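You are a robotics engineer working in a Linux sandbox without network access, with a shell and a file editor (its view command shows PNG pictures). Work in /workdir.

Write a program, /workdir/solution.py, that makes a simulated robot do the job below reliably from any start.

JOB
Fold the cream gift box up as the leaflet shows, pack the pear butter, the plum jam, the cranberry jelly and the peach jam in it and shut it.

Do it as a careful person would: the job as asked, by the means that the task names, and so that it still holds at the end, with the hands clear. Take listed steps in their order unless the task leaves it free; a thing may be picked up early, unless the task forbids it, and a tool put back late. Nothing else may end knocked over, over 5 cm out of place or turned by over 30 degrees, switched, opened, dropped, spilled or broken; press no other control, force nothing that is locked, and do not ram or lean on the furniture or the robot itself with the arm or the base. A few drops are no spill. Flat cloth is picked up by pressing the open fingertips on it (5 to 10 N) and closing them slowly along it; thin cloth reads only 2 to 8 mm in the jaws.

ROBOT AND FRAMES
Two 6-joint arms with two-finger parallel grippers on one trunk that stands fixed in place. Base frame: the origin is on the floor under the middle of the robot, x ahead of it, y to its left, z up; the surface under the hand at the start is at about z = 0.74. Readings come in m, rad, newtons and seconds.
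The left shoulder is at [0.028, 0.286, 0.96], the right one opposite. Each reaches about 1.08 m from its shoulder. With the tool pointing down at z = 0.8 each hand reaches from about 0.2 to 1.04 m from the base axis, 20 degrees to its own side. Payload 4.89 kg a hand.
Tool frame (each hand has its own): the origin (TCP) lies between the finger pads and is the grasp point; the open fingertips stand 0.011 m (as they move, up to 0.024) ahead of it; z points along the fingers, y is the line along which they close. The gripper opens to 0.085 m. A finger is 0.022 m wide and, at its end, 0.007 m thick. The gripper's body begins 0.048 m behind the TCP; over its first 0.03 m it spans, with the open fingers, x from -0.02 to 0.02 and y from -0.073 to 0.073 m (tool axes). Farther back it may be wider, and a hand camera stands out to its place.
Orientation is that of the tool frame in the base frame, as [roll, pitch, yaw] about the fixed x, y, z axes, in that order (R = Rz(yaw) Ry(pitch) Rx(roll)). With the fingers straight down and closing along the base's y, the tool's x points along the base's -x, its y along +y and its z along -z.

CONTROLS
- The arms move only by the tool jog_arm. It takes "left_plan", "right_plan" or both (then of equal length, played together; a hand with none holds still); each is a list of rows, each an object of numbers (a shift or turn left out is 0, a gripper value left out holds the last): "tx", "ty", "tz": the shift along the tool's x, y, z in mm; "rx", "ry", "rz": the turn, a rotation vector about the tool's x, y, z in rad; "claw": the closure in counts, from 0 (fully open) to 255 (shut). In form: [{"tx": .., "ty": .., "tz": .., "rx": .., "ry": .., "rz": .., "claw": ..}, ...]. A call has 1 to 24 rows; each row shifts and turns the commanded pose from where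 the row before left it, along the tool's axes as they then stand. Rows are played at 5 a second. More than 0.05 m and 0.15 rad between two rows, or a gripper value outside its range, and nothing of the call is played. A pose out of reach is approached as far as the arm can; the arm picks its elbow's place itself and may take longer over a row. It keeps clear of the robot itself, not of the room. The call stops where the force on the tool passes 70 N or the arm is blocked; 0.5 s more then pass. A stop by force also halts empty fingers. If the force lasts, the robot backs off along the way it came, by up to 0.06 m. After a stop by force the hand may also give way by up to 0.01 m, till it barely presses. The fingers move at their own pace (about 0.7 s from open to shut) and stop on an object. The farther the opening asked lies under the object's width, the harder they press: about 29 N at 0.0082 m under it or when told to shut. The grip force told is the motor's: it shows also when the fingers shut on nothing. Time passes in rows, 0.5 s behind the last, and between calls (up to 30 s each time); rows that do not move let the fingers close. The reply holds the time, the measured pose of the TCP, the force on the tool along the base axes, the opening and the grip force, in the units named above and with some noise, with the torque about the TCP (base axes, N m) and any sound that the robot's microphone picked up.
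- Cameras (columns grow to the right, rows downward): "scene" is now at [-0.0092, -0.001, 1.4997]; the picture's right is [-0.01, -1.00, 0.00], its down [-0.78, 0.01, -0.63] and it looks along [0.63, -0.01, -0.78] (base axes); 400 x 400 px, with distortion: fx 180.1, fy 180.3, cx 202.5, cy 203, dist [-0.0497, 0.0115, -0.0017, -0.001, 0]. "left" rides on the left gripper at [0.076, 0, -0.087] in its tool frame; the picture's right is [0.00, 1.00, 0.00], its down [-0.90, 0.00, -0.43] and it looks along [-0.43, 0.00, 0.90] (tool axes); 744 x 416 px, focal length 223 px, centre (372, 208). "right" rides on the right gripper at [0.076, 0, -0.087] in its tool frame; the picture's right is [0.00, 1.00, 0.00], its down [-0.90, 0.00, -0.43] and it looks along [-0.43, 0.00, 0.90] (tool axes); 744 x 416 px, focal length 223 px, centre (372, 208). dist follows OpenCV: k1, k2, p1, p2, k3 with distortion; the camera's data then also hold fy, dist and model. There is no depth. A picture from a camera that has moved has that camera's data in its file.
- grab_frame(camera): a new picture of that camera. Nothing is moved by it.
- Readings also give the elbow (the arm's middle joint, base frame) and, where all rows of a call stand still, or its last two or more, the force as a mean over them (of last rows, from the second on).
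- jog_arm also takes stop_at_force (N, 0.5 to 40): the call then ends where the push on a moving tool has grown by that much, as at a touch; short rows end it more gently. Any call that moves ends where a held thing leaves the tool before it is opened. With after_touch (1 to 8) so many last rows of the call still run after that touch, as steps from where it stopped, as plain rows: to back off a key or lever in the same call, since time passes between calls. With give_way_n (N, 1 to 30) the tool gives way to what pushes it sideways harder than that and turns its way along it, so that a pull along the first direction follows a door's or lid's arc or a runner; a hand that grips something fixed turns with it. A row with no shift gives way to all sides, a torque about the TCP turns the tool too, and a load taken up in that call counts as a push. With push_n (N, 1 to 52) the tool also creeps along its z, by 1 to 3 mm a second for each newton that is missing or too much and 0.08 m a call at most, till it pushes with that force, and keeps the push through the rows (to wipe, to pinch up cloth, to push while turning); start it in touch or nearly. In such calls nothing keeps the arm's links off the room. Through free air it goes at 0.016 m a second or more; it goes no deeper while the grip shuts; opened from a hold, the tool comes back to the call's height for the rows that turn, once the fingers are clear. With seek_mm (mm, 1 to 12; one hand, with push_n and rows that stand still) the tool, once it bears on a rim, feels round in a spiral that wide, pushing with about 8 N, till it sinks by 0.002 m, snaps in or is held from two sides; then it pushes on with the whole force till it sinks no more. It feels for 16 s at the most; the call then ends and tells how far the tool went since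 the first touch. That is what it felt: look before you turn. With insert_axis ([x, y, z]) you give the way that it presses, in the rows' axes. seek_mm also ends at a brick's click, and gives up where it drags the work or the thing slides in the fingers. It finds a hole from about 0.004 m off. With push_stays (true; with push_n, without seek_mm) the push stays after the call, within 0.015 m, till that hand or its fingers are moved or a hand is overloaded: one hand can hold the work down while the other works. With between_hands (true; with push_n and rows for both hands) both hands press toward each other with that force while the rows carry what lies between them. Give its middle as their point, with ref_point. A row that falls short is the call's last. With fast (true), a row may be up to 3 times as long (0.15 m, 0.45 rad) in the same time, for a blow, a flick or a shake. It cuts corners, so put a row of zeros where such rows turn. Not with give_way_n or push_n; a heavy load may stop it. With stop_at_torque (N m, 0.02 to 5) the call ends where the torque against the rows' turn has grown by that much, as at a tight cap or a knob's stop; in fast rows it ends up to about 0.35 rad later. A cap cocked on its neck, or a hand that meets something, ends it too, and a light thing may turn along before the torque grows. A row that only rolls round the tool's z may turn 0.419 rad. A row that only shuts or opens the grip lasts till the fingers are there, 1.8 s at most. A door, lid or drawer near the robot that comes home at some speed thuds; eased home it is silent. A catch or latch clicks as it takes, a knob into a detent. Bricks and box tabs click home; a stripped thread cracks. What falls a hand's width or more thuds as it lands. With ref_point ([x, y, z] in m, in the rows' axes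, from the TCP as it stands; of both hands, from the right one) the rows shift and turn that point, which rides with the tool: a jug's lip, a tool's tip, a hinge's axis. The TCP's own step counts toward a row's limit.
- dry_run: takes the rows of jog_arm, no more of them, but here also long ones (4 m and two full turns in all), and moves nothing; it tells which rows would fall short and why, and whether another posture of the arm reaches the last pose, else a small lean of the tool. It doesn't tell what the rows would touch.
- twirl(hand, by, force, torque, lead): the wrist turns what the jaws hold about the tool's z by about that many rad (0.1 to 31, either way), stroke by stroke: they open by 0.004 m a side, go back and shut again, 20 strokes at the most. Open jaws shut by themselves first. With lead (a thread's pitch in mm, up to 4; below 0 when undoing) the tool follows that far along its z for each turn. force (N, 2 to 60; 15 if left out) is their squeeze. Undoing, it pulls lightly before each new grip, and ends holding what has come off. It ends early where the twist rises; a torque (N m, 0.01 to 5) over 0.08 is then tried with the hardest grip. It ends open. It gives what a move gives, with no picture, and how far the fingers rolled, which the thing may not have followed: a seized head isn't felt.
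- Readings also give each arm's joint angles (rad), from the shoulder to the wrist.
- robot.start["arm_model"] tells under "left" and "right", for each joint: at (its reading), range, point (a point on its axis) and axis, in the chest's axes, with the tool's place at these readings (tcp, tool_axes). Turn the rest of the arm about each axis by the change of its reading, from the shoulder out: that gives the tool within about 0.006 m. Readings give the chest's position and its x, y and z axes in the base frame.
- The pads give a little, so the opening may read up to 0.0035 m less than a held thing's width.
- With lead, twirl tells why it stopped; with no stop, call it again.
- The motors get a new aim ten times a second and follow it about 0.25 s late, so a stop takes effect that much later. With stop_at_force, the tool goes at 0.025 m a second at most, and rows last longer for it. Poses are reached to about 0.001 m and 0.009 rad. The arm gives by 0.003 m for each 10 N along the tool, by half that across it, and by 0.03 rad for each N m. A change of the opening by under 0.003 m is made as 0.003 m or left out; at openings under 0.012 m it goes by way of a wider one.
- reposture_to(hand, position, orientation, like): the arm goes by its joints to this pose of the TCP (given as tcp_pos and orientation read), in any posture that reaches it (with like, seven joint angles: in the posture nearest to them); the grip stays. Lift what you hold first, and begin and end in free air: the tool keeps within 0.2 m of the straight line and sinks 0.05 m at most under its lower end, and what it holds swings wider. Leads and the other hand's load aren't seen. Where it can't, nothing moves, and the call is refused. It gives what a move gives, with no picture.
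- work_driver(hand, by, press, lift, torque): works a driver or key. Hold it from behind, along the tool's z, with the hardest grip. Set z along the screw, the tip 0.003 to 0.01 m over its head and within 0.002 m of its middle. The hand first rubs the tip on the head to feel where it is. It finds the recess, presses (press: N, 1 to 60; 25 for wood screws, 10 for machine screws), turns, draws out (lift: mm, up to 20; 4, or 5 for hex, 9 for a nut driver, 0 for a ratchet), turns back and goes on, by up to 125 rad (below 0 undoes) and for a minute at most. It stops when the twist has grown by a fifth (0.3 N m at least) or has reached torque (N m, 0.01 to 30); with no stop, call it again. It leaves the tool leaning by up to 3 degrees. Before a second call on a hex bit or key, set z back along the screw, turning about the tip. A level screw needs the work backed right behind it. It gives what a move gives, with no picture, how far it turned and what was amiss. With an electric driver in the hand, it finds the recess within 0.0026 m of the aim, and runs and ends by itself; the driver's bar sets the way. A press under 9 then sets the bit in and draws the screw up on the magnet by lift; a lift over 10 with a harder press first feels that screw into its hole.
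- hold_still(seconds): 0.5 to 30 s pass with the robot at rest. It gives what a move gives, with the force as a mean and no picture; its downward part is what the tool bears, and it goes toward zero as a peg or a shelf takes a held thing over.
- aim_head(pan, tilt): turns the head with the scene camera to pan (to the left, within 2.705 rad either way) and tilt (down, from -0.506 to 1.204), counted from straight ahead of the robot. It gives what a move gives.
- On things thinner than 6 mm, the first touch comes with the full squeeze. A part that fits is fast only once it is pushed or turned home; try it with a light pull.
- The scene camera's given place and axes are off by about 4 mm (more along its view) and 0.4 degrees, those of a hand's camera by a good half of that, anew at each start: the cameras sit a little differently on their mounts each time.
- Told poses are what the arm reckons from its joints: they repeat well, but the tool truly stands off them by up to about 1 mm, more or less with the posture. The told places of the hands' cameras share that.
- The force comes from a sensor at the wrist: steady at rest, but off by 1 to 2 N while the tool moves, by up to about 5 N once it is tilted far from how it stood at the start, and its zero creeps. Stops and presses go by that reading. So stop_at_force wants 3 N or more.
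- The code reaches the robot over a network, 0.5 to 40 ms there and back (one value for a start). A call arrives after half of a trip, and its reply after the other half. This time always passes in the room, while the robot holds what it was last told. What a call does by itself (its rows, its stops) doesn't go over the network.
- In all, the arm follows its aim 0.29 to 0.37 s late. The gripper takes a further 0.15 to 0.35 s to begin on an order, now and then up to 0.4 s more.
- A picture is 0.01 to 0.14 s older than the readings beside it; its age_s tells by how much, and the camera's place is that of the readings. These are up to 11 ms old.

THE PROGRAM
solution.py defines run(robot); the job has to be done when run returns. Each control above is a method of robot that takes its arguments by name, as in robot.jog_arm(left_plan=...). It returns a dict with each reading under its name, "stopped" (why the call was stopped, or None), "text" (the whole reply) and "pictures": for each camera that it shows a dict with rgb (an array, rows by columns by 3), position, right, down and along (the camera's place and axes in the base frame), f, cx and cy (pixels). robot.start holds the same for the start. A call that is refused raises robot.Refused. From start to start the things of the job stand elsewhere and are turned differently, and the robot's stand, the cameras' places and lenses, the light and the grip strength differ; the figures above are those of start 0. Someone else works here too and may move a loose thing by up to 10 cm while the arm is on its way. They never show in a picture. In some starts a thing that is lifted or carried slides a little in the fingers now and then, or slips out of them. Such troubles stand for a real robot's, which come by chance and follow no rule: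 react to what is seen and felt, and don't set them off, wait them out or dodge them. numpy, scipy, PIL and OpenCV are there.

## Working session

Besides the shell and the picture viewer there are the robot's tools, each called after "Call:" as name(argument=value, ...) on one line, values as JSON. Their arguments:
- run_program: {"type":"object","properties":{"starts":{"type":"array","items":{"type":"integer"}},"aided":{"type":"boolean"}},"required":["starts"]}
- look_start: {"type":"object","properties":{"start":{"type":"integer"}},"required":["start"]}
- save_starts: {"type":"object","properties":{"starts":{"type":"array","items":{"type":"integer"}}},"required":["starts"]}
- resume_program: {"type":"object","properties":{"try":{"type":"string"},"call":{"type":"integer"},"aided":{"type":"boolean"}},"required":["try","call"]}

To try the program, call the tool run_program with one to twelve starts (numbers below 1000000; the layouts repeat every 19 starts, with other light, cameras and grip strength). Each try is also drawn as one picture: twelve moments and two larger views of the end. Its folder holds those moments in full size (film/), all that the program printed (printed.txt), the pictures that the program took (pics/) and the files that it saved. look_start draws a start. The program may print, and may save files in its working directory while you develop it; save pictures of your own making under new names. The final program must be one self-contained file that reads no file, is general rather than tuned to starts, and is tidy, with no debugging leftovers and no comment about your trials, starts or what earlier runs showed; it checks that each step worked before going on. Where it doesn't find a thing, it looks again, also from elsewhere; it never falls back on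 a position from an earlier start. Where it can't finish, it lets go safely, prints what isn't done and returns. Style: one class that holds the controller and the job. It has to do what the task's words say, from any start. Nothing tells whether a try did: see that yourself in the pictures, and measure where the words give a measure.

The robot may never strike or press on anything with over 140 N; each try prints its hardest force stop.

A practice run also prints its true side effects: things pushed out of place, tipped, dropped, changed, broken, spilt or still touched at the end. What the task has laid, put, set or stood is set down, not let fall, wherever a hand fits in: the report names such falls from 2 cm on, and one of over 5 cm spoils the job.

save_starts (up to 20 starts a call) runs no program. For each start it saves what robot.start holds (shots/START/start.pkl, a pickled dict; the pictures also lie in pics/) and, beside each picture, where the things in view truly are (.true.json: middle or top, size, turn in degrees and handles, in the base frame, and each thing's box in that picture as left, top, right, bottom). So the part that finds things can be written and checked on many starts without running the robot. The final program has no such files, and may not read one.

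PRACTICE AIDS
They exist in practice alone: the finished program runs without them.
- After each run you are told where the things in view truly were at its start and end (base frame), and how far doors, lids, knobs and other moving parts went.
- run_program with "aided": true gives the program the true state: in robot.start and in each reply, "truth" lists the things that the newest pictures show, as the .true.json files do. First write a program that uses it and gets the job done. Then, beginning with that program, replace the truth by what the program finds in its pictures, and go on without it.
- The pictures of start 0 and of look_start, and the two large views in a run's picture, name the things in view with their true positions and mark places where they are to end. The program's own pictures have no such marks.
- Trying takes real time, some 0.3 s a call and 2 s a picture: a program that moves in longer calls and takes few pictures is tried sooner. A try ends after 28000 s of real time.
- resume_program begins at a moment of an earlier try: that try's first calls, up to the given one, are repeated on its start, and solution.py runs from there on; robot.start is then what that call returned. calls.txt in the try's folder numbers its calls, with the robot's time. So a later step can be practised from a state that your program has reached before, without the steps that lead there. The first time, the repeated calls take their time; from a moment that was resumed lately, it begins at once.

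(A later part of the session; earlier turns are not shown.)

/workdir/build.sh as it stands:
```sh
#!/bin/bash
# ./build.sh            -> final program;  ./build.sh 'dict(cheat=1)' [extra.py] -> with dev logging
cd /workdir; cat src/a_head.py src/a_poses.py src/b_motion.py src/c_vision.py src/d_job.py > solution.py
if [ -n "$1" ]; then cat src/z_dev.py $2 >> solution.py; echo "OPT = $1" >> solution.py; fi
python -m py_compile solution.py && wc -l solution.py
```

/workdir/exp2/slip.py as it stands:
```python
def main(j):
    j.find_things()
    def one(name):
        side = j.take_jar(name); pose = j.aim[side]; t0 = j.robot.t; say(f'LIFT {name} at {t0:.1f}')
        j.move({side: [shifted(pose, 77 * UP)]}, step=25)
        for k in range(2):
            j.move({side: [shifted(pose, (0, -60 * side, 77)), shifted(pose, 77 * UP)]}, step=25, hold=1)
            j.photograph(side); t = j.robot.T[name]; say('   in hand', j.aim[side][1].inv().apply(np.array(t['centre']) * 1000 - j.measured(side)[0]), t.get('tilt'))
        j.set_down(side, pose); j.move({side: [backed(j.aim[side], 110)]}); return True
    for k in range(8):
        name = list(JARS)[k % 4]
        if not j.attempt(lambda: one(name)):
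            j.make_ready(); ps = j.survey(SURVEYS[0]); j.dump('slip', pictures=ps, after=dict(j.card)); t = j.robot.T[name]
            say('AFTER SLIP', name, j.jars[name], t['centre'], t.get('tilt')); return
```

Call:
run_program(starts=[5,7,11,22,23,24], aided=true)

```text
start 5: the program ran to its end; ended at 190 s after 134 calls; force stops 0; side effects: none; picture: runs/042_start5/film.png
truly, at the start (base frame, m): cream gift box middle [0.657, 0.034, 0.741], turned -78.0 degrees; pear butter middle [0.562, 0.263, 0.758], turned 137.0 degrees; cream gift box inside top [0.661, 0.035, 0.742], turned -78.0 degrees; plum jam middle [0.617, 0.338, 0.758], turned 9.0 degrees; cranberry jelly middle [0.667, -0.317, 0.758], turned -90.0 degrees; peach jam middle [0.842, -0.255, 0.758], turned -174.0 degrees; cream gift box left inner wall middle [0.615, 0.223, 0.741], turned to 0.0 degrees (shut 90.0, open 0.0); cream gift box left wall top middle [0.622, 0.191, 0.741], turned to 0.0 degrees (shut 90.0, open 0.0); cream gift box left outer wall middle [0.63, 0.158, 0.741], turned to -0.0 degrees (shut 90.0, open 0.0); cream gift box left back ear middle [0.715, 0.168, 0.741], turned to 0.0 degrees (shut 90.0, open 0.0); cream gift box left front ear middle [0.548, 0.131, 0.741], turned to -0.0 degrees (shut 90.0, open 0.0); cream gift box right front ear middle [0.599, -0.1, 0.741], turned to -0.0 degrees (shut 90.0, open 0.0); cream gift box left lid wing middle [0.803, 0.18, 0.741], turned to 0.0 degrees (shut 90.0, open 0.0); cream gift box right inner wall middle [0.698, -0.154, 0.741], turned to 0.0 degrees (shut 90.0, open 0.0); cream gift box right wall top middle [0.691, -0.122, 0.741], turned to 0.0 degrees (shut 90.0, open 0.0); cream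 gift box right outer wall middle [0.684, -0.09, 0.741], turned to -0.0 degrees (shut 90.0, open 0.0)
truly, at the end (base frame, m): cream gift box middle [0.658, 0.032, 0.741], turned -77.0 degrees; pear butter middle [0.562, 0.261, 0.758], turned 136.0 degrees; cream gift box inside top [0.662, 0.033, 0.742], turned -77.0 degrees; plum jam middle [0.616, 0.335, 0.758], turned 9.0 degrees; cranberry jelly middle [0.666, -0.317, 0.758], turned -90.0 degrees; peach jam middle [0.841, -0.255, 0.758], turned -174.0 degrees; cream gift box left inner wall middle [0.615, 0.22, 0.741], turned to -0.0 degrees (shut 90.0, open 0.0); cream gift box right inner wall middle [0.7, -0.156, 0.741], turned to 0.0 degrees (shut 90.0, open 0.0); cream gift box left wall top middle [0.622, 0.188, 0.741], turned to -0.0 degrees (shut 90.0, open 0.0); cream gift box right wall top middle [0.693, -0.124, 0.741], turned to 0.0 degrees (shut 90.0, open 0.0); cream gift box left outer wall middle [0.63, 0.156, 0.741], turned to 0.0 degrees (shut 90.0, open 0.0); cream gift box right back ear middle [0.767, -0.064, 0.741], turned to 0.0 degrees (shut 90.0, open 0.0); cream gift box right outer wall middle [0.686, -0.092, 0.741], turned to 0.0 degrees (shut 90.0, open 0.0); cream gift box left front ear middle [0.548, 0.128, 0.741], turned to 0.0 degrees (shut 90.0, open 0.0); cream gift box left back ear middle [0.715, 0.166, 0.741], turned to 0.0 degrees (shut 90.0, open 0.0); cream gift box right lid wing middle [0.852, -0.037, 0.741], turned to 0.0 degrees (shut 90.0, open 0.0)
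truly, parts that move: cream gift box left inner wall turns from 90 (shut) to 0 (open) degrees: 0 at the start, 0 to 0 on the way, -0 at the end; cream gift box left wall top turns from 90 (shut) to 0 (open) degrees: 0 at the start, 0 to 0 on the way, -0 at the end; cream gift box left outer wall turns from 90 (shut) to 0 (open) degrees: -0 at the start, -0 to -0 on the way, 0 at the end; cream gift box left back ear turns from 90 (shut) to 0 (open) degrees: 0 at the start, 0 to 0 on the way, 0 at the end; cream gift box left front ear turns from 90 (shut) to 0 (open) degrees: -0 at the start, -0 to -0 on the way, 0 at the end; cream gift box right front ear turns from 90 (shut) to 0 (open) degrees: -0 at the start, -0 to -0 on the way, 0 at the end; cream gift box left lid wing turns from 90 (shut) to 0 (open) degrees: 0 at the start, 0 to 0 on the way, 0 at the end; cream gift box right inner wall turns from 90 (shut) to 0 (open) degrees: 0 at the start, 0 to 0 on the way, 0 at the end

start 7: the program ran to its end; ended at 191 s after 134 calls; force stops 0; side effects: none; picture: runs/042_start7/film.png
truly, at the start (base frame, m): cream gift box middle [0.75, -0.059, 0.741], turned -131.0 degrees; pear butter middle [0.634, 0.313, 0.758], turned 108.0 degrees; cream gift box inside top [0.753, -0.061, 0.742], turned -131.0 degrees; plum jam middle [0.649, 0.141, 0.758], turned 36.0 degrees; cranberry jelly middle [0.685, -0.35, 0.758], turned 160.0 degrees; peach jam middle [0.66, -0.424, 0.758], turned 171.0 degrees; cream gift box front wall middle [0.684, -0.002, 0.741], turned to 0.0 degrees (shut 90.0, open 0.0); cream gift box right inner wall middle [0.624, -0.205, 0.741], turned to 0.0 degrees (shut 90.0, open 0.0); cream gift box left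 front ear middle [0.762, 0.086, 0.741], turned to -0.0 degrees (shut 90.0, open 0.0); cream gift box right front ear middle [0.608, -0.093, 0.741], turned to -0.0 degrees (shut 90.0, open 0.0); cream gift box right wall top middle [0.645, -0.181, 0.741], turned to 0.0 degrees (shut 90.0, open 0.0); cream gift box right outer wall middle [0.667, -0.155, 0.741], turned to -0.0 degrees (shut 90.0, open 0.0); cream gift box right back ear middle [0.738, -0.204, 0.741], turned to 0.0 degrees (shut 90.0, open 0.0); cream gift box left outer wall middle [0.832, 0.038, 0.741], turned to -0.0 degrees (shut 90.0, open 0.0); cream gift box right lid wing middle [0.81, -0.256, 0.741], turned to 0.0 degrees (shut 90.0, open 0.0); cream gift box left wall top middle [0.854, 0.063, 0.741], turned to 0.0 degrees (shut 90.0, open 0.0)
truly, at the end (base frame, m): cream gift box middle [0.75, -0.059, 0.741], turned -131.0 degrees; pear butter middle [0.634, 0.314, 0.758], turned 106.0 degrees; cream gift box inside top [0.753, -0.061, 0.742], turned -131.0 degrees; plum jam middle [0.648, 0.14, 0.758], turned 35.0 degrees; cranberry jelly middle [0.684, -0.347, 0.758], turned 160.0 degrees; peach jam middle [0.659, -0.422, 0.758], turned 171.0 degrees; cream gift box front wall middle [0.684, -0.002, 0.741], turned to 0.0 degrees (shut 90.0, open 0.0); cream gift box left front ear middle [0.762, 0.086, 0.741], turned to -0.0 degrees (shut 90.0, open 0.0); cream gift box right inner wall middle [0.624, -0.205, 0.741], turned to 0.0 degrees (shut 90.0, open 0.0); cream gift box right front ear middle [0.608, -0.093, 0.741], turned to -0.0 degrees (shut 90.0, open 0.0); cream gift box right wall top middle [0.645, -0.181, 0.741], turned to 0.0 degrees (shut 90.0, open 0.0); cream gift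 box right back ear middle [0.738, -0.204, 0.741], turned to 0.0 degrees (shut 90.0, open 0.0); cream gift box left outer wall middle [0.832, 0.038, 0.741], turned to -0.0 degrees (shut 90.0, open 0.0); cream gift box right lid wing middle [0.81, -0.256, 0.741], turned to 0.0 degrees (shut 90.0, open 0.0); cream gift box left wall top middle [0.854, 0.063, 0.741], turned to 0.0 degrees (shut 90.0, open 0.0); cream gift box right outer wall middle [0.667, -0.155, 0.741], turned to -0.0 degrees (shut 90.0, open 0.0)
truly, parts that move: cream gift box front wall turns from 90 (shut) to 0 (open) degrees: 0 at the start, 0 to 0 on the way, 0 at the end; cream gift box right inner wall turns from 90 (shut) to 0 (open) degrees: 0 at the start, 0 to 0 on the way, 0 at the end; cream gift box left front ear turns from 90 (shut) to 0 (open) degrees: -0 at the start, -0 to -0 on the way, -0 at the end; cream gift box right front ear turns from 90 (shut) to 0 (open) degrees: -0 at the start, -0 to -0 on the way, -0 at the end; cream gift box right wall top turns from 90 (shut) to 0 (open) degrees: 0 at the start, 0 to 0 on the way, 0 at the end; cream gift box right outer wall turns from 90 (shut) to 0 (open) degrees: -0 at the start, -0 to -0 on the way, -0 at the end; cream gift box right back ear turns from 90 (shut) to 0 (open) degrees: 0 at the start, 0 to 0 on the way, 0 at the end; cream gift box left outer wall turns from 90 (shut) to 0 (open) degrees: -0 at the start, -0 to -0 on the way, -0 at the end

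start 11: the program ran to its end; ended at 195 s after 134 calls; force stops 0; side effects: none; picture: runs/042_start11/film.png
truly, at the start (base frame, m): cream gift box middle [0.707, 0.052, 0.741], turned -134.0 degrees; pear butter middle [0.67, 0.37, 0.758], turned -11.0 degrees; cream gift box inside top [0.71, 0.05, 0.742], turned -134.0 degrees; plum jam middle [0.663, 0.292, 0.758], turned 0.0 degrees; cranberry jelly middle [0.657, -0.422, 0.758], turned -65.0 degrees; peach jam middle [0.699, -0.253, 0.758], turned 84.0 degrees; cream gift box right inner wall middle [0.574, -0.088, 0.741], turned to 0.0 degrees (shut 90.0, open 0.0); cream gift box right wall top middle [0.596, -0.064, 0.741], turned to 0.0 degrees (shut 90.0, open 0.0); cream gift box right back ear middle [0.687, -0.092, 0.741], turned to 0.0 degrees (shut 90.0, open 0.0); cream gift box right lid wing middle [0.756, -0.148, 0.741], turned to 0.0 degrees (shut 90.0, open 0.0); cream gift box right outer wall middle [0.619, -0.04, 0.741], turned to -0.0 degrees (shut 90.0, open 0.0); cream gift box front wall middle [0.644, 0.112, 0.741], turned to 0.0 degrees (shut 90.0, open 0.0); cream gift box right front ear middle [0.563, 0.026, 0.741], turned to -0.0 degrees (shut 90.0, open 0.0); cream gift box left front ear middle [0.726, 0.197, 0.741], turned to -0.0 degrees (shut 90.0, open 0.0); cream gift box back wall middle [0.77, -0.008, 0.741], turned to -0.0 degrees (shut 90.0, open 0.0); cream gift box lid middle [0.832, -0.067, 0.741], turned to -0.0 degrees (shut 90.0, open 0.0)
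truly, at the end (base frame, m): cream gift box middle [0.707, 0.052, 0.741], turned -134.0 degrees; pear butter middle [0.671, 0.37, 0.758], turned -10.0 degrees; cream gift box inside top [0.71, 0.05, 0.742], turned -134.0 degrees; plum jam middle [0.662, 0.292, 0.758], turned 0.0 degrees; cranberry jelly middle [0.655, -0.419, 0.758], turned -63.0 degrees; peach jam middle [0.699, -0.251, 0.758], turned 82.0 degrees; cream gift box left front ear middle [0.726, 0.197, 0.741], turned to -0.0 degrees (shut 90.0, open 0.0); cream gift box right lid wing middle [0.756, -0.148, 0.741], turned to 0.0 degrees (shut 90.0, open 0.0); cream gift box right back ear middle [0.687, -0.092, 0.741], turned to 0.0 degrees (shut 90.0, open 0.0); cream gift box front wall middle [0.644, 0.112, 0.741], turned to 0.0 degrees (shut 90.0, open 0.0); cream gift box right inner wall middle [0.574, -0.088, 0.741], turned to 0.0 degrees (shut 90.0, open 0.0); cream gift box right wall top middle [0.596, -0.064, 0.741], turned to 0.0 degrees (shut 90.0, open 0.0); cream gift box right outer wall middle [0.619, -0.04, 0.741], turned to -0.0 degrees (shut 90.0, open 0.0); cream gift box left outer wall middle [0.794, 0.144, 0.741], turned to -0.0 degrees (shut 90.0, open 0.0); cream gift box left wall top middle [0.817, 0.168, 0.741], turned to 0.0 degrees (shut 90.0, open 0.0); cream gift box left inner wall middle [0.84, 0.192, 0.741], turned to 0.0 degrees (shut 90.0, open 0.0)
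truly, parts that move: cream gift box right inner wall turns from 90 (shut) to 0 (open) degrees: 0 at the start, 0 to 0 on the way, 0 at the end; cream gift box right wall top turns from 90 (shut) to 0 (open) degrees: 0 at the start, 0 to 0 on the way, 0 at the end; cream gift box right back ear turns from 90 (shut) to 0 (open) degrees: 0 at the start, 0 to 0 on the way, 0 at the end; cream gift box right lid wing turns from 90 (shut) to 0 (open) degrees: 0 at the start, 0 to 0 on the way, 0 at the end; cream gift box right outer wall turns from 90 (shut) to 0 (open) degrees: -0 at the start, -0 to -0 on the way, -0 at the end; cream gift box front wall turns from 90 (shut) to 0 (open) degrees: 0 at the start, 0 to 0 on the way, 0 at the end; cream gift box right front ear turns from 90 (shut) to 0 (open) degrees: -0 at the start, -0 to -0 on the way, -0 at the end; cream gift box left front ear turns from 90 (shut) to 0 (open) degrees: -0 at the start, -0 to -0 on the way, -0 at the end

start 22: the program ran to its end; ended at 192 s after 134 calls; force stops 0; side effects: none; picture: runs/042_start22/film.png
truly, at the start (base frame, m): cream gift box middle [0.717, 0.041, 0.741], turned -115.0 degrees; pear butter middle [0.916, 0.381, 0.758], turned 136.0 degrees; cream gift box inside top [0.721, 0.039, 0.742], turned -115.0 degrees; plum jam middle [0.811, 0.269, 0.758], turned 153.0 degrees; cranberry jelly middle [0.892, -0.279, 0.758], turned 65.0 degrees; peach jam middle [0.777, -0.367, 0.758], turned 146.0 degrees; cream gift box right inner wall middle [0.637, -0.135, 0.741], turned to 0.0 degrees (shut 90.0, open 0.0); cream gift box right wall top middle [0.65, -0.105, 0.741], turned to 0.0 degrees (shut 90.0, open 0.0); cream gift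 box right outer wall middle [0.664, -0.075, 0.741], turned to -0.0 degrees (shut 90.0, open 0.0); cream gift box right front ear middle [0.59, -0.031, 0.741], turned to -0.0 degrees (shut 90.0, open 0.0); cream gift box right back ear middle [0.745, -0.102, 0.741], turned to 0.0 degrees (shut 90.0, open 0.0); cream gift box left front ear middle [0.688, 0.184, 0.741], turned to -0.0 degrees (shut 90.0, open 0.0); cream gift box front wall middle [0.638, 0.077, 0.741], turned to 0.0 degrees (shut 90.0, open 0.0); cream gift box right lid wing middle [0.829, -0.132, 0.741], turned to 0.0 degrees (shut 90.0, open 0.0); cream gift box left wall top middle [0.783, 0.187, 0.741], turned to 0.0 degrees (shut 90.0, open 0.0); cream gift box left outer wall middle [0.77, 0.156, 0.741], turned to -0.0 degrees (shut 90.0, open 0.0)
truly, at the end (base frame, m): cream gift box middle [0.717, 0.041, 0.741], turned -115.0 degrees; pear butter middle [0.916, 0.38, 0.758], turned 136.0 degrees; cream gift box inside top [0.721, 0.039, 0.742], turned -115.0 degrees; plum jam middle [0.81, 0.269, 0.758], turned 153.0 degrees; cranberry jelly middle [0.892, -0.276, 0.758], turned 65.0 degrees; peach jam middle [0.777, -0.365, 0.758], turned 147.0 degrees; cream gift box left inner wall middle [0.797, 0.217, 0.741], turned to 0.0 degrees (shut 90.0, open 0.0); cream gift box left wall top middle [0.783, 0.187, 0.741], turned to 0.0 degrees (shut 90.0, open 0.0); cream gift box left outer wall middle [0.77, 0.156, 0.741], turned to -0.0 degrees (shut 90.0, open 0.0); cream gift box left front ear middle [0.688, 0.184, 0.741], turned to -0.0 degrees (shut 90.0, open 0.0); cream gift box left back ear middle [0.844, 0.113, 0.741], turned to 0.0 degrees (shut 90.0, open 0.0); cream gift box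 front wall middle [0.638, 0.077, 0.741], turned to 0.0 degrees (shut 90.0, open 0.0); cream gift box right inner wall middle [0.637, -0.135, 0.741], turned to 0.0 degrees (shut 90.0, open 0.0); cream gift box right lid wing middle [0.829, -0.132, 0.741], turned to 0.0 degrees (shut 90.0, open 0.0); cream gift box left lid wing middle [0.921, 0.069, 0.741], turned to 0.0 degrees (shut 90.0, open 0.0); cream gift box right back ear middle [0.745, -0.102, 0.741], turned to 0.0 degrees (shut 90.0, open 0.0)
truly, parts that move: cream gift box right inner wall turns from 90 (shut) to 0 (open) degrees: 0 at the start, 0 to 0 on the way, 0 at the end; cream gift box right wall top turns from 90 (shut) to 0 (open) degrees: 0 at the start, 0 to 0 on the way, 0 at the end; cream gift box right outer wall turns from 90 (shut) to 0 (open) degrees: -0 at the start, -0 to -0 on the way, -0 at the end; cream gift box right front ear turns from 90 (shut) to 0 (open) degrees: -0 at the start, -0 to -0 on the way, -0 at the end; cream gift box right back ear turns from 90 (shut) to 0 (open) degrees: 0 at the start, 0 to 0 on the way, 0 at the end; cream gift box left front ear turns from 90 (shut) to 0 (open) degrees: -0 at the start, -0 to -0 on the way, -0 at the end; cream gift box front wall turns from 90 (shut) to 0 (open) degrees: 0 at the start, 0 to 0 on the way, 0 at the end; cream gift box right lid wing turns from 90 (shut) to 0 (open) degrees: 0 at the start, 0 to 0 on the way, 0 at the end

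start 23: the program ran to its end; ended at 104 s after 73 calls; force stops 0; side effects: gift peach jam was dropped, not set down; peach jam was let fall 5 cm into its place; picture: runs/042_start23/film.png
truly, at the start (base frame, m): cream gift box middle [0.664, -0.123, 0.741], turned -95.0 degrees; pear butter middle [0.653, 0.338, 0.758], turned -14.0 degrees; cream gift box inside top [0.668, -0.124, 0.742], turned -95.0 degrees; plum jam middle [0.601, 0.222, 0.758], turned 136.0 degrees; cranberry jelly middle [0.767, -0.443, 0.758], turned -163.0 degrees; peach jam middle [0.834, -0.356, 0.758], turned -119.0 degrees; cream gift box right inner wall middle [0.647, -0.316, 0.741], turned to 0.0 degrees (shut 90.0, open 0.0); cream gift box right wall top middle [0.65, -0.283, 0.741], turned to 0.0 degrees (shut 90.0, open 0.0); cream gift box right front ear middle [0.569, -0.233, 0.741], turned to -0.0 degrees (shut 90.0, open 0.0); cream gift box right outer wall middle [0.653, -0.25, 0.741], turned to -0.0 degrees (shut 90.0, open 0.0); cream gift box left front ear middle [0.59, 0.002, 0.741], turned to -0.0 degrees (shut 90.0, open 0.0); cream gift box left inner wall middle [0.682, 0.069, 0.741], turned to 0.0 degrees (shut 90.0, open 0.0); cream gift box left wall top middle [0.679, 0.036, 0.741], turned to 0.0 degrees (shut 90.0, open 0.0); cream gift box right back ear middle [0.739, -0.248, 0.741], turned to 0.0 degrees (shut 90.0, open 0.0); cream gift box left outer wall middle [0.676, 0.003, 0.741], turned to -0.0 degrees (shut 90.0, open 0.0); cream gift box front wall middle [0.578, -0.116, 0.741], turned to 0.0 degrees (shut 90.0, open 0.0)
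truly, at the end (base frame, m): cream gift box middle [0.664, -0.123, 0.741], turned -95.0 degrees; pear butter middle [0.653, 0.336, 0.758], turned -14.0 degrees; cream gift box inside top [0.668, -0.124, 0.742], turned -95.0 degrees; plum jam middle [0.6, 0.221, 0.758], turned 135.0 degrees; cranberry jelly middle [0.767, -0.44, 0.758], turned -163.0 degrees; peach jam middle [0.816, -0.386, 0.758], turned -117.0 degrees; cream gift box right back ear middle [0.739, -0.248, 0.741], turned to 0.0 degrees (shut 90.0, open 0.0); cream gift box right outer wall middle [0.653, -0.25, 0.741], turned to -0.0 degrees (shut 90.0, open 0.0); cream gift box right lid wing middle [0.828, -0.249, 0.741], turned to 0.0 degrees (shut 90.0, open 0.0); cream gift box right wall top middle [0.65, -0.283, 0.741], turned to 0.0 degrees (shut 90.0, open 0.0); cream gift box right inner wall middle [0.647, -0.316, 0.741], turned to 0.0 degrees (shut 90.0, open 0.0); cream gift box back wall middle [0.751, -0.131, 0.741], turned to -0.0 degrees (shut 90.0, open 0.0); cream gift box lid middle [0.837, -0.139, 0.741], turned to -0.0 degrees (shut 90.0, open 0.0); cream gift box right front ear middle [0.569, -0.233, 0.741], turned to -0.0 degrees (shut 90.0, open 0.0); cream gift box left inner wall middle [0.682, 0.069, 0.741], turned to 0.0 degrees (shut 90.0, open 0.0); leaflet middle [1.065, -0.248, 0.873], turned -107.0 degrees
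truly, parts that move: cream gift box right inner wall turns from 90 (shut) to 0 (open) degrees: 0 at the start, 0 to 0 on the way, 0 at the end; cream gift box right wall top turns from 90 (shut) to 0 (open) degrees: 0 at the start, 0 to 0 on the way, 0 at the end; cream gift box right front ear turns from 90 (shut) to 0 (open) degrees: -0 at the start, -0 to -0 on the way, -0 at the end; cream gift box right outer wall turns from 90 (shut) to 0 (open) degrees: -0 at the start, -0 to -0 on the way, -0 at the end; cream gift box left front ear turns from 90 (shut) to 0 (open) degrees: -0 at the start, -0 to -0 on the way, -0 at the end; cream gift box left inner wall turns from 90 (shut) to 0 (open) degrees: 0 at the start, 0 to 0 on the way, 0 at the end; cream gift box left wall top turns from 90 (shut) to 0 (open) degrees: 0 at the start, 0 to 0 on the way, 0 at the end; cream gift box right back ear turns from 90 (shut) to 0 (open) degrees: 0 at the start, 0 to 0 on the way, 0 at the end
Trouble: a jar slipped out of the fingers.

start 24: the program ran to its end; ended at 202 s after 140 calls; force stops 0; side effects: none; picture: runs/042_start24/film.png
truly, at the start (base frame, m): cream gift box middle [0.657, 0.034, 0.741], turned -78.0 degrees; pear butter middle [0.562, 0.263, 0.758], turned 137.0 degrees; cream gift box inside top [0.661, 0.035, 0.742], turned -78.0 degrees; plum jam middle [0.617, 0.338, 0.758], turned 9.0 degrees; cranberry jelly middle [0.667, -0.317, 0.758], turned -90.0 degrees; peach jam middle [0.842, -0.254, 0.758], turned -174.0 degrees; cream gift box right inner wall middle [0.699, -0.154, 0.741], turned to 0.0 degrees (shut 90.0, open 0.0); cream gift box right wall top middle [0.691, -0.122, 0.741], turned to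 0.0 degrees (shut 90.0, open 0.0); cream gift box right outer wall middle [0.684, -0.09, 0.741], turned to -0.0 degrees (shut 90.0, open 0.0); cream gift box right front ear middle [0.599, -0.099, 0.741], turned to -0.0 degrees (shut 90.0, open 0.0); cream gift box left inner wall middle [0.615, 0.223, 0.741], turned to 0.0 degrees (shut 90.0, open 0.0); cream gift box left wall top middle [0.622, 0.191, 0.741], turned to 0.0 degrees (shut 90.0, open 0.0); cream gift box left outer wall middle [0.63, 0.159, 0.741], turned to -0.0 degrees (shut 90.0, open 0.0); cream gift box right back ear middle [0.766, -0.062, 0.741], turned to 0.0 degrees (shut 90.0, open 0.0); cream gift box left front ear middle [0.548, 0.131, 0.741], turned to -0.0 degrees (shut 90.0, open 0.0); cream gift box left back ear middle [0.715, 0.168, 0.741], turned to 0.0 degrees (shut 90.0, open 0.0)
truly, at the end (base frame, m): cream gift box middle [0.658, 0.033, 0.741], turned -77.0 degrees; pear butter middle [0.562, 0.261, 0.758], turned 136.0 degrees; cream gift box inside top [0.661, 0.034, 0.742], turned -77.0 degrees; plum jam middle [0.616, 0.336, 0.758], turned 9.0 degrees; cranberry jelly middle [0.666, -0.315, 0.758], turned -90.0 degrees; peach jam middle [0.78, -0.283, 0.758], turned -174.0 degrees; cream gift box left inner wall middle [0.615, 0.221, 0.741], turned to 0.0 degrees (shut 90.0, open 0.0); cream gift box right inner wall middle [0.7, -0.156, 0.741], turned to -0.0 degrees (shut 90.0, open 0.0); cream gift box left wall top middle [0.622, 0.189, 0.741], turned to -0.0 degrees (shut 90.0, open 0.0); cream gift box right wall top middle [0.693, -0.124, 0.741], turned to -0.0 degrees (shut 90.0, open 0.0); cream gift box left outer wall middle [0.63, 0.157, 0.741], turned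 to -0.0 degrees (shut 90.0, open 0.0); cream gift box right outer wall middle [0.686, -0.091, 0.741], turned to 0.0 degrees (shut 90.0, open 0.0); cream gift box left front ear middle [0.548, 0.129, 0.741], turned to 0.0 degrees (shut 90.0, open 0.0); cream gift box right back ear middle [0.767, -0.064, 0.741], turned to 0.0 degrees (shut 90.0, open 0.0); cream gift box left back ear middle [0.715, 0.167, 0.741], turned to 0.0 degrees (shut 90.0, open 0.0); cream gift box right front ear middle [0.6, -0.101, 0.741], turned to 0.0 degrees (shut 90.0, open 0.0)
truly, parts that move: cream gift box right inner wall turns from 90 (shut) to 0 (open) degrees: 0 at the start, 0 to 0 on the way, -0 at the end; cream gift box right wall top turns from 90 (shut) to 0 (open) degrees: 0 at the start, 0 to 0 on the way, -0 at the end; cream gift box right outer wall turns from 90 (shut) to 0 (open) degrees: -0 at the start, -0 to -0 on the way, 0 at the end; cream gift box right front ear turns from 90 (shut) to 0 (open) degrees: -0 at the start, -0 to -0 on the way, 0 at the end; cream gift box left inner wall turns from 90 (shut) to 0 (open) degrees: 0 at the start, 0 to 0 on the way, 0 at the end; cream gift box left wall top turns from 90 (shut) to 0 (open) degrees: 0 at the start, 0 to 0 on the way, -0 at the end; cream gift box left outer wall turns from 90 (shut) to 0 (open) degrees: -0 at the start, -0 to -0 on the way, -0 at the end; cream gift box right back ear turns from 90 (shut) to 0 (open) degrees: 0 at the start, 0 to 0 on the way, 0 at the end
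```

```bash
cd /workdir; grep -B8 -A3 TROUBLE runs/042_start23/dev.txt | cut -c1-130; grep "AFTER" runs/042_start23/dev.txt; for s in 5 7 11 22 23 24; do echo $s $(grep "in hand" runs/042_start$s/dev.txt | sed 's/ *in hand//' | tr -d '\n' | tr -s ' ' | sed 's/None//g'); done; grep -B6 -A1 TROUBLE runs/040_start7/dev.txt runs/040_start11/dev.txt runs/039_start5/dev.txt -h | cut -c1-110 | head -30
```

```text
[56] 83s     r[216.1 181.4  61.8] F[ 0.5  0.3 -0.1] g85.3 e1.3/6 |  | box [-0.3  0.5] 0.2
[58] 85s     r[216.1 185.3  49.8] F[-0.1 -0.   0.1] g59.0 e1.3/6 |  | box [-0.3  0.5] 0.2
[59] 87s     r[213.5 198.9  17.6] F[ 0.7 -0.3  0.4] g59.0 e0.4/6 |  | box [-0.3  0.5] 0.2
[60] 88s     r[214.4 199.1  17.7] F[ 0.2 -0.2  0.2] g37.4 e1.0/6 |  | box [-0.3  0.5] 0.2
LIFT peach jam at 88.5
[61] 90s     r[214.3 199.1  94.8] F[ 0.8  0.1 -0.7] g32.0 e0.9/6 |  | box [-0.3  0.5] 0.2
  [62] STOP stopped in row 1 (right hand): the held thing left the tool; the commanded pose 
[62] 91s     r[216.4 199.2  94.9] F[ 0.2  0.1 -0.5] g0.0 e0.0/0 |  | box [-0.3  0.5] 0.2
[62] TROUBLE RuntimeError('a jar slipped out of the fingers')
[63] 92s     l[-334.2 -126.5  228.1] F[-1.4  1.2 -0.2] g44.6 e0.3/0 |  | box [-0.3  0.5] 0.2
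[64] 94s     r[216.3 199.1  95. ] F[ 0.2  0.1 -0.8] g10.8 e0.1/0 |  | box [-0.3  0.5] 0.2
[65] 95s     r[219.7 159.6 186.9] F[ 0.1  0.5 -0.4] g10.8 e0.6/0 |  | box [-0.3  0.5] 0.2
AFTER SLIP peach jam [ 832.5 -354. ] [0.816, -0.386, 0.758] 0
5 [ 8.9 0.1 19.7] 0 [ 8.1 0.1 19.6] 0 [ 7.6 0.5 21.1] 0 [ 7.7 0.4 21. ] 0 [ 9.1 -0. 19.7] 0 [ 8.5 -0.5 19.7] 0 [ 8.9 0.1 21.7] 0 [ 8.5 -0.5 21.9] 0 [ 8.7 0.4 20.2] 0 [ 8.9 0.5 20.2] 0 [ 7.1 0.2 20.7] 0 [ 7. 0.2 20.9] 0 [ 7.5 0.1 20.8] 0 [ 7.8 -0.4 21.7] 0 [ 8.2 -0.1 21.6] 0 [ 7.7 0.3 21.2] 0
7 [10.2 -0.2 18.6] 0 [10.3 -0.7 19.3] 0 [ 8.9 -0.9 19.8] 0 [ 8.7 -0.1 20.2] 0 [10.9 0.2 18.7] 0 [11.1 0.4 18.7] 0 [10.6 0. 19.3] 0 [10.8 0.1 19.4] 0 [ 9.7 -0.5 20.9] 1 [10. -0.1 20.4] 1 [10.7 -0.1 19.8] 0 [ 9.9 -0.1 19. ] 0 [11.7 0.2 18.7] 0 [11.6 0.2 18.6] 0 [10.9 1. 18.8] 0 [11.2 0.1 18.6] 0
11 [10.7 -0.6 24.2] 1 [10.7 -0.6 24.6] 1 [ 9.6 -0.3 20.6] 0 [ 9.4 0.4 20. ] 0 [12.3 0.4 18.5] 0 [12.8 0.6 18.3] 0 [11.5 0.9 19.9] 0 [11.1 1.2 20. ] 0 [ 8.7 0.5 20.2] 0 [ 8.6 0.5 20.5] 0 [ 5.5 -0.2 21. ] 0 [ 5.2 -0.6 21.3] 0 [12.4 0.3 18.7] 0 [12.9 0.9 18.4] 0 [10.9 0.8 19.2] 0 [12. 0.7 21.9] 2
22 [ 7.9 -0.9 20.4] 0 [ 8. -0.4 20.7] 0 [ 6. 0.1 20.9] 0 [ 6.4 -0.2 21.4] 0 [10.2 0.2 20.2] 0 [10.1 -0.5 19.9] 0 [ 8.4 0.5 20.1] 0 [ 8.3 0.5 20.1] 0 [ 5.4 -0.7 21.5] 0 [ 5.9 -0.4 21.8] 0 [ 7.2 -0.7 20.5] 0 [ 7.5 -0.5 20.4] 0 [ 9.7 -0.3 19.2] 0 [ 9.6 0.2 19.3] 0 [ 7.2 0.4 20.8] 0 [ 7. 0.6 20.7] 0
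23 [12.2 -0.5 18.5] 0 [12.2 0.2 19. ] 0 [ 9.3 -0.1 20.4] 0 [10. -0.7 20.2] 0 [ 7.9 0.5 21.1] 0 [ 7.9 0.4 21.2] 0
24 [ 7.9 -0.1 20.3] 0 [ 8.2 -0. 21.1] 0 [ 7.3 0.4 21. ] 0 [ 7.1 0.7 20.6] 0 [10.5 0.1 19.1] 0 [10.3 -0.7 19.5] 0 [ 8.7 0.3 19.9] 0 [ 8.7 -0.5 19.8] 0 [ 8.1 0.1 21. ] 0 [ 8.5 0.4 20.4] 0 [ 6.8 0.3 20.9] 0 [ 6.9 0.5 20.6] 0 [10.5 -0.3 19.9] 0 [11.1 -0.4 19.6] 0 [ 9.8 0. 19.3] 0 [10. 0.1 19.4] 0
[336] 699s     r[427.5 -41.7  17.9] F[ 0.3 -0.7  0.5] g59.2 e0.6/5 |  | box [-0.6 -2.1] -0.5
[337] 701s     r[427.5 -41.7  18.2] F[ 0.3 -0.6  0.8] g37.6 e0.7/4 |  | box [-0.6 -2.1] -0.5
[338] 702s     r[427.7 -41.3  32.1] F[ 0.6 -0.7 -0.3] g37.6 e0.7/4 |  | box [-0.6 -2.1] -0.5
[339] 703s     r[427.5 -40.2  31.8] F[ 0.8 -1.2 -0.4] g37.6 e0.9/4 |  | box [-0.6 -2.1] -0.5
  [340] STOP stopped in row 7 (right hand): the held thing left the tool; the commanded pose 
[340] 705s     r[329.2 -41.1  79.3] F[ 0.5 -0.9  0.5] g0.0 e0.0/0 |  | box [-0.6 -2.1] -0.5
[340] TROUBLE RuntimeError('a jar slipped out of the fingers')
[341] 707s     l[-229.3  -46.8  176.7] F[-1.2 -0.4 -0.2] g10.9 e0.0/0 |  | box [-0.6 -2.1] -0.5
--
[307] 670s     l[-310.5  -99.6   18. ] F[0.  0.3 0.5] g59.3 e0.9/6 |  | box [-1.1 -1.2] -0.2
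[308] 671s     l[-310.6  -99.7   17.9] F[ 0.4 -0.   0.7] g38.0 e1.0/6 |  | box [-1.1 -1.2] -0.2
[309] 672s     l[-310.7  -99.8   31.5] F[-0.2  0.  -1.3] g38.0 e1.2/6 |  | box [-1.1 -1.2] -0.2
[310] 674s     l[-310.7  -41.6   31.9] F[-0.  -0.1 -0.3] g38.0 e0.9/6 |  | box [-1.1 -1.2] -0.2
  [311] STOP stopped in row 9 (left hand): the held thing left the tool; the commanded pose i
[311] 676s     l[-161.3  -40.7   95.3] F[0.1 0.8 0.5] g8.4 e0.0/0 |  | box [-1.1 -1.2] -0.2
[311] TROUBLE RuntimeError('a jar slipped out of the fingers')
[312] 679s     l[-161.6  -40.7   95. ] F[-0.2  0.4  0.1] g18.8 e0.5/2 |  | box [-1.1 -1.2] -0.2
--
[9] 12s JARS True pear [561. 262.] e[-1.  -0.5] score [0.18] |  | box [-0.2  1. ] -0.5
[10] 13s     l[-244.4  -47.6   49.9] F[1.  0.6 0.9] g59.1 e0.6/2 |  | box [-0.2  1. ] -0.5
[11] 15s     l[-240.8  -33.9   18.2] F[0.3 0.2 0.5] g59.1 e1.2/2 |  | box [-0.2  1. ] -0.5
[12] 17s     l[-240.8  -33.9   18.3] F[0.6 0.1 0.8] g37.5 e1.3/2 |  | box [0.8 0.8] 0.5
  [13] STOP stopped in row 5 (left hand): the held thing left the tool; the commanded pose i
[13] 18s     l[-245.2   22.1   65.4] F[0.9 0.3 0.7] g0.0 e0.0/0 |  | box [0.8 0.8] 0.5
[13] TROUBLE RuntimeError('a jar slipped out of the fingers')
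[14] 20s     l[-245.1   22.2   65.5] F[0.8 0.2 0.6] g10.8 e0.2/0 |  | box [0.8 0.8] 0.5
```

```bash
cd /workdir; ./build.sh 'dict()'; cat > stat.sh <<'E'
#!/bin/bash
# one line per try of a run number
cd /workdir/runs; for r in $1_*; do f=$r/dev.txt; echo "$r resync $(grep -c RESYNC $f) stops $(grep -c STOP $f) trouble $(grep -c TROUBLE $f) clicks $(grep -c 'heard: click' $f) other $(grep heard $f | grep -vc click) look $(grep LOOK $f | awk '{print $4}' | sort | head -1) fail $(grep -c 'check failed' $r/printed.txt) $(grep INBOX $f | grep -o 'TILT[0-9]*\|uv \[[^]]*\]' | tr -d 'uv.' | tr -s ' ' | tr -d '\n') $(grep LOOK $f | tail -1 | grep -o 'L=.*B=')"; done
E
chmod +x stat.sh
```

```text
1366 solution.py
```

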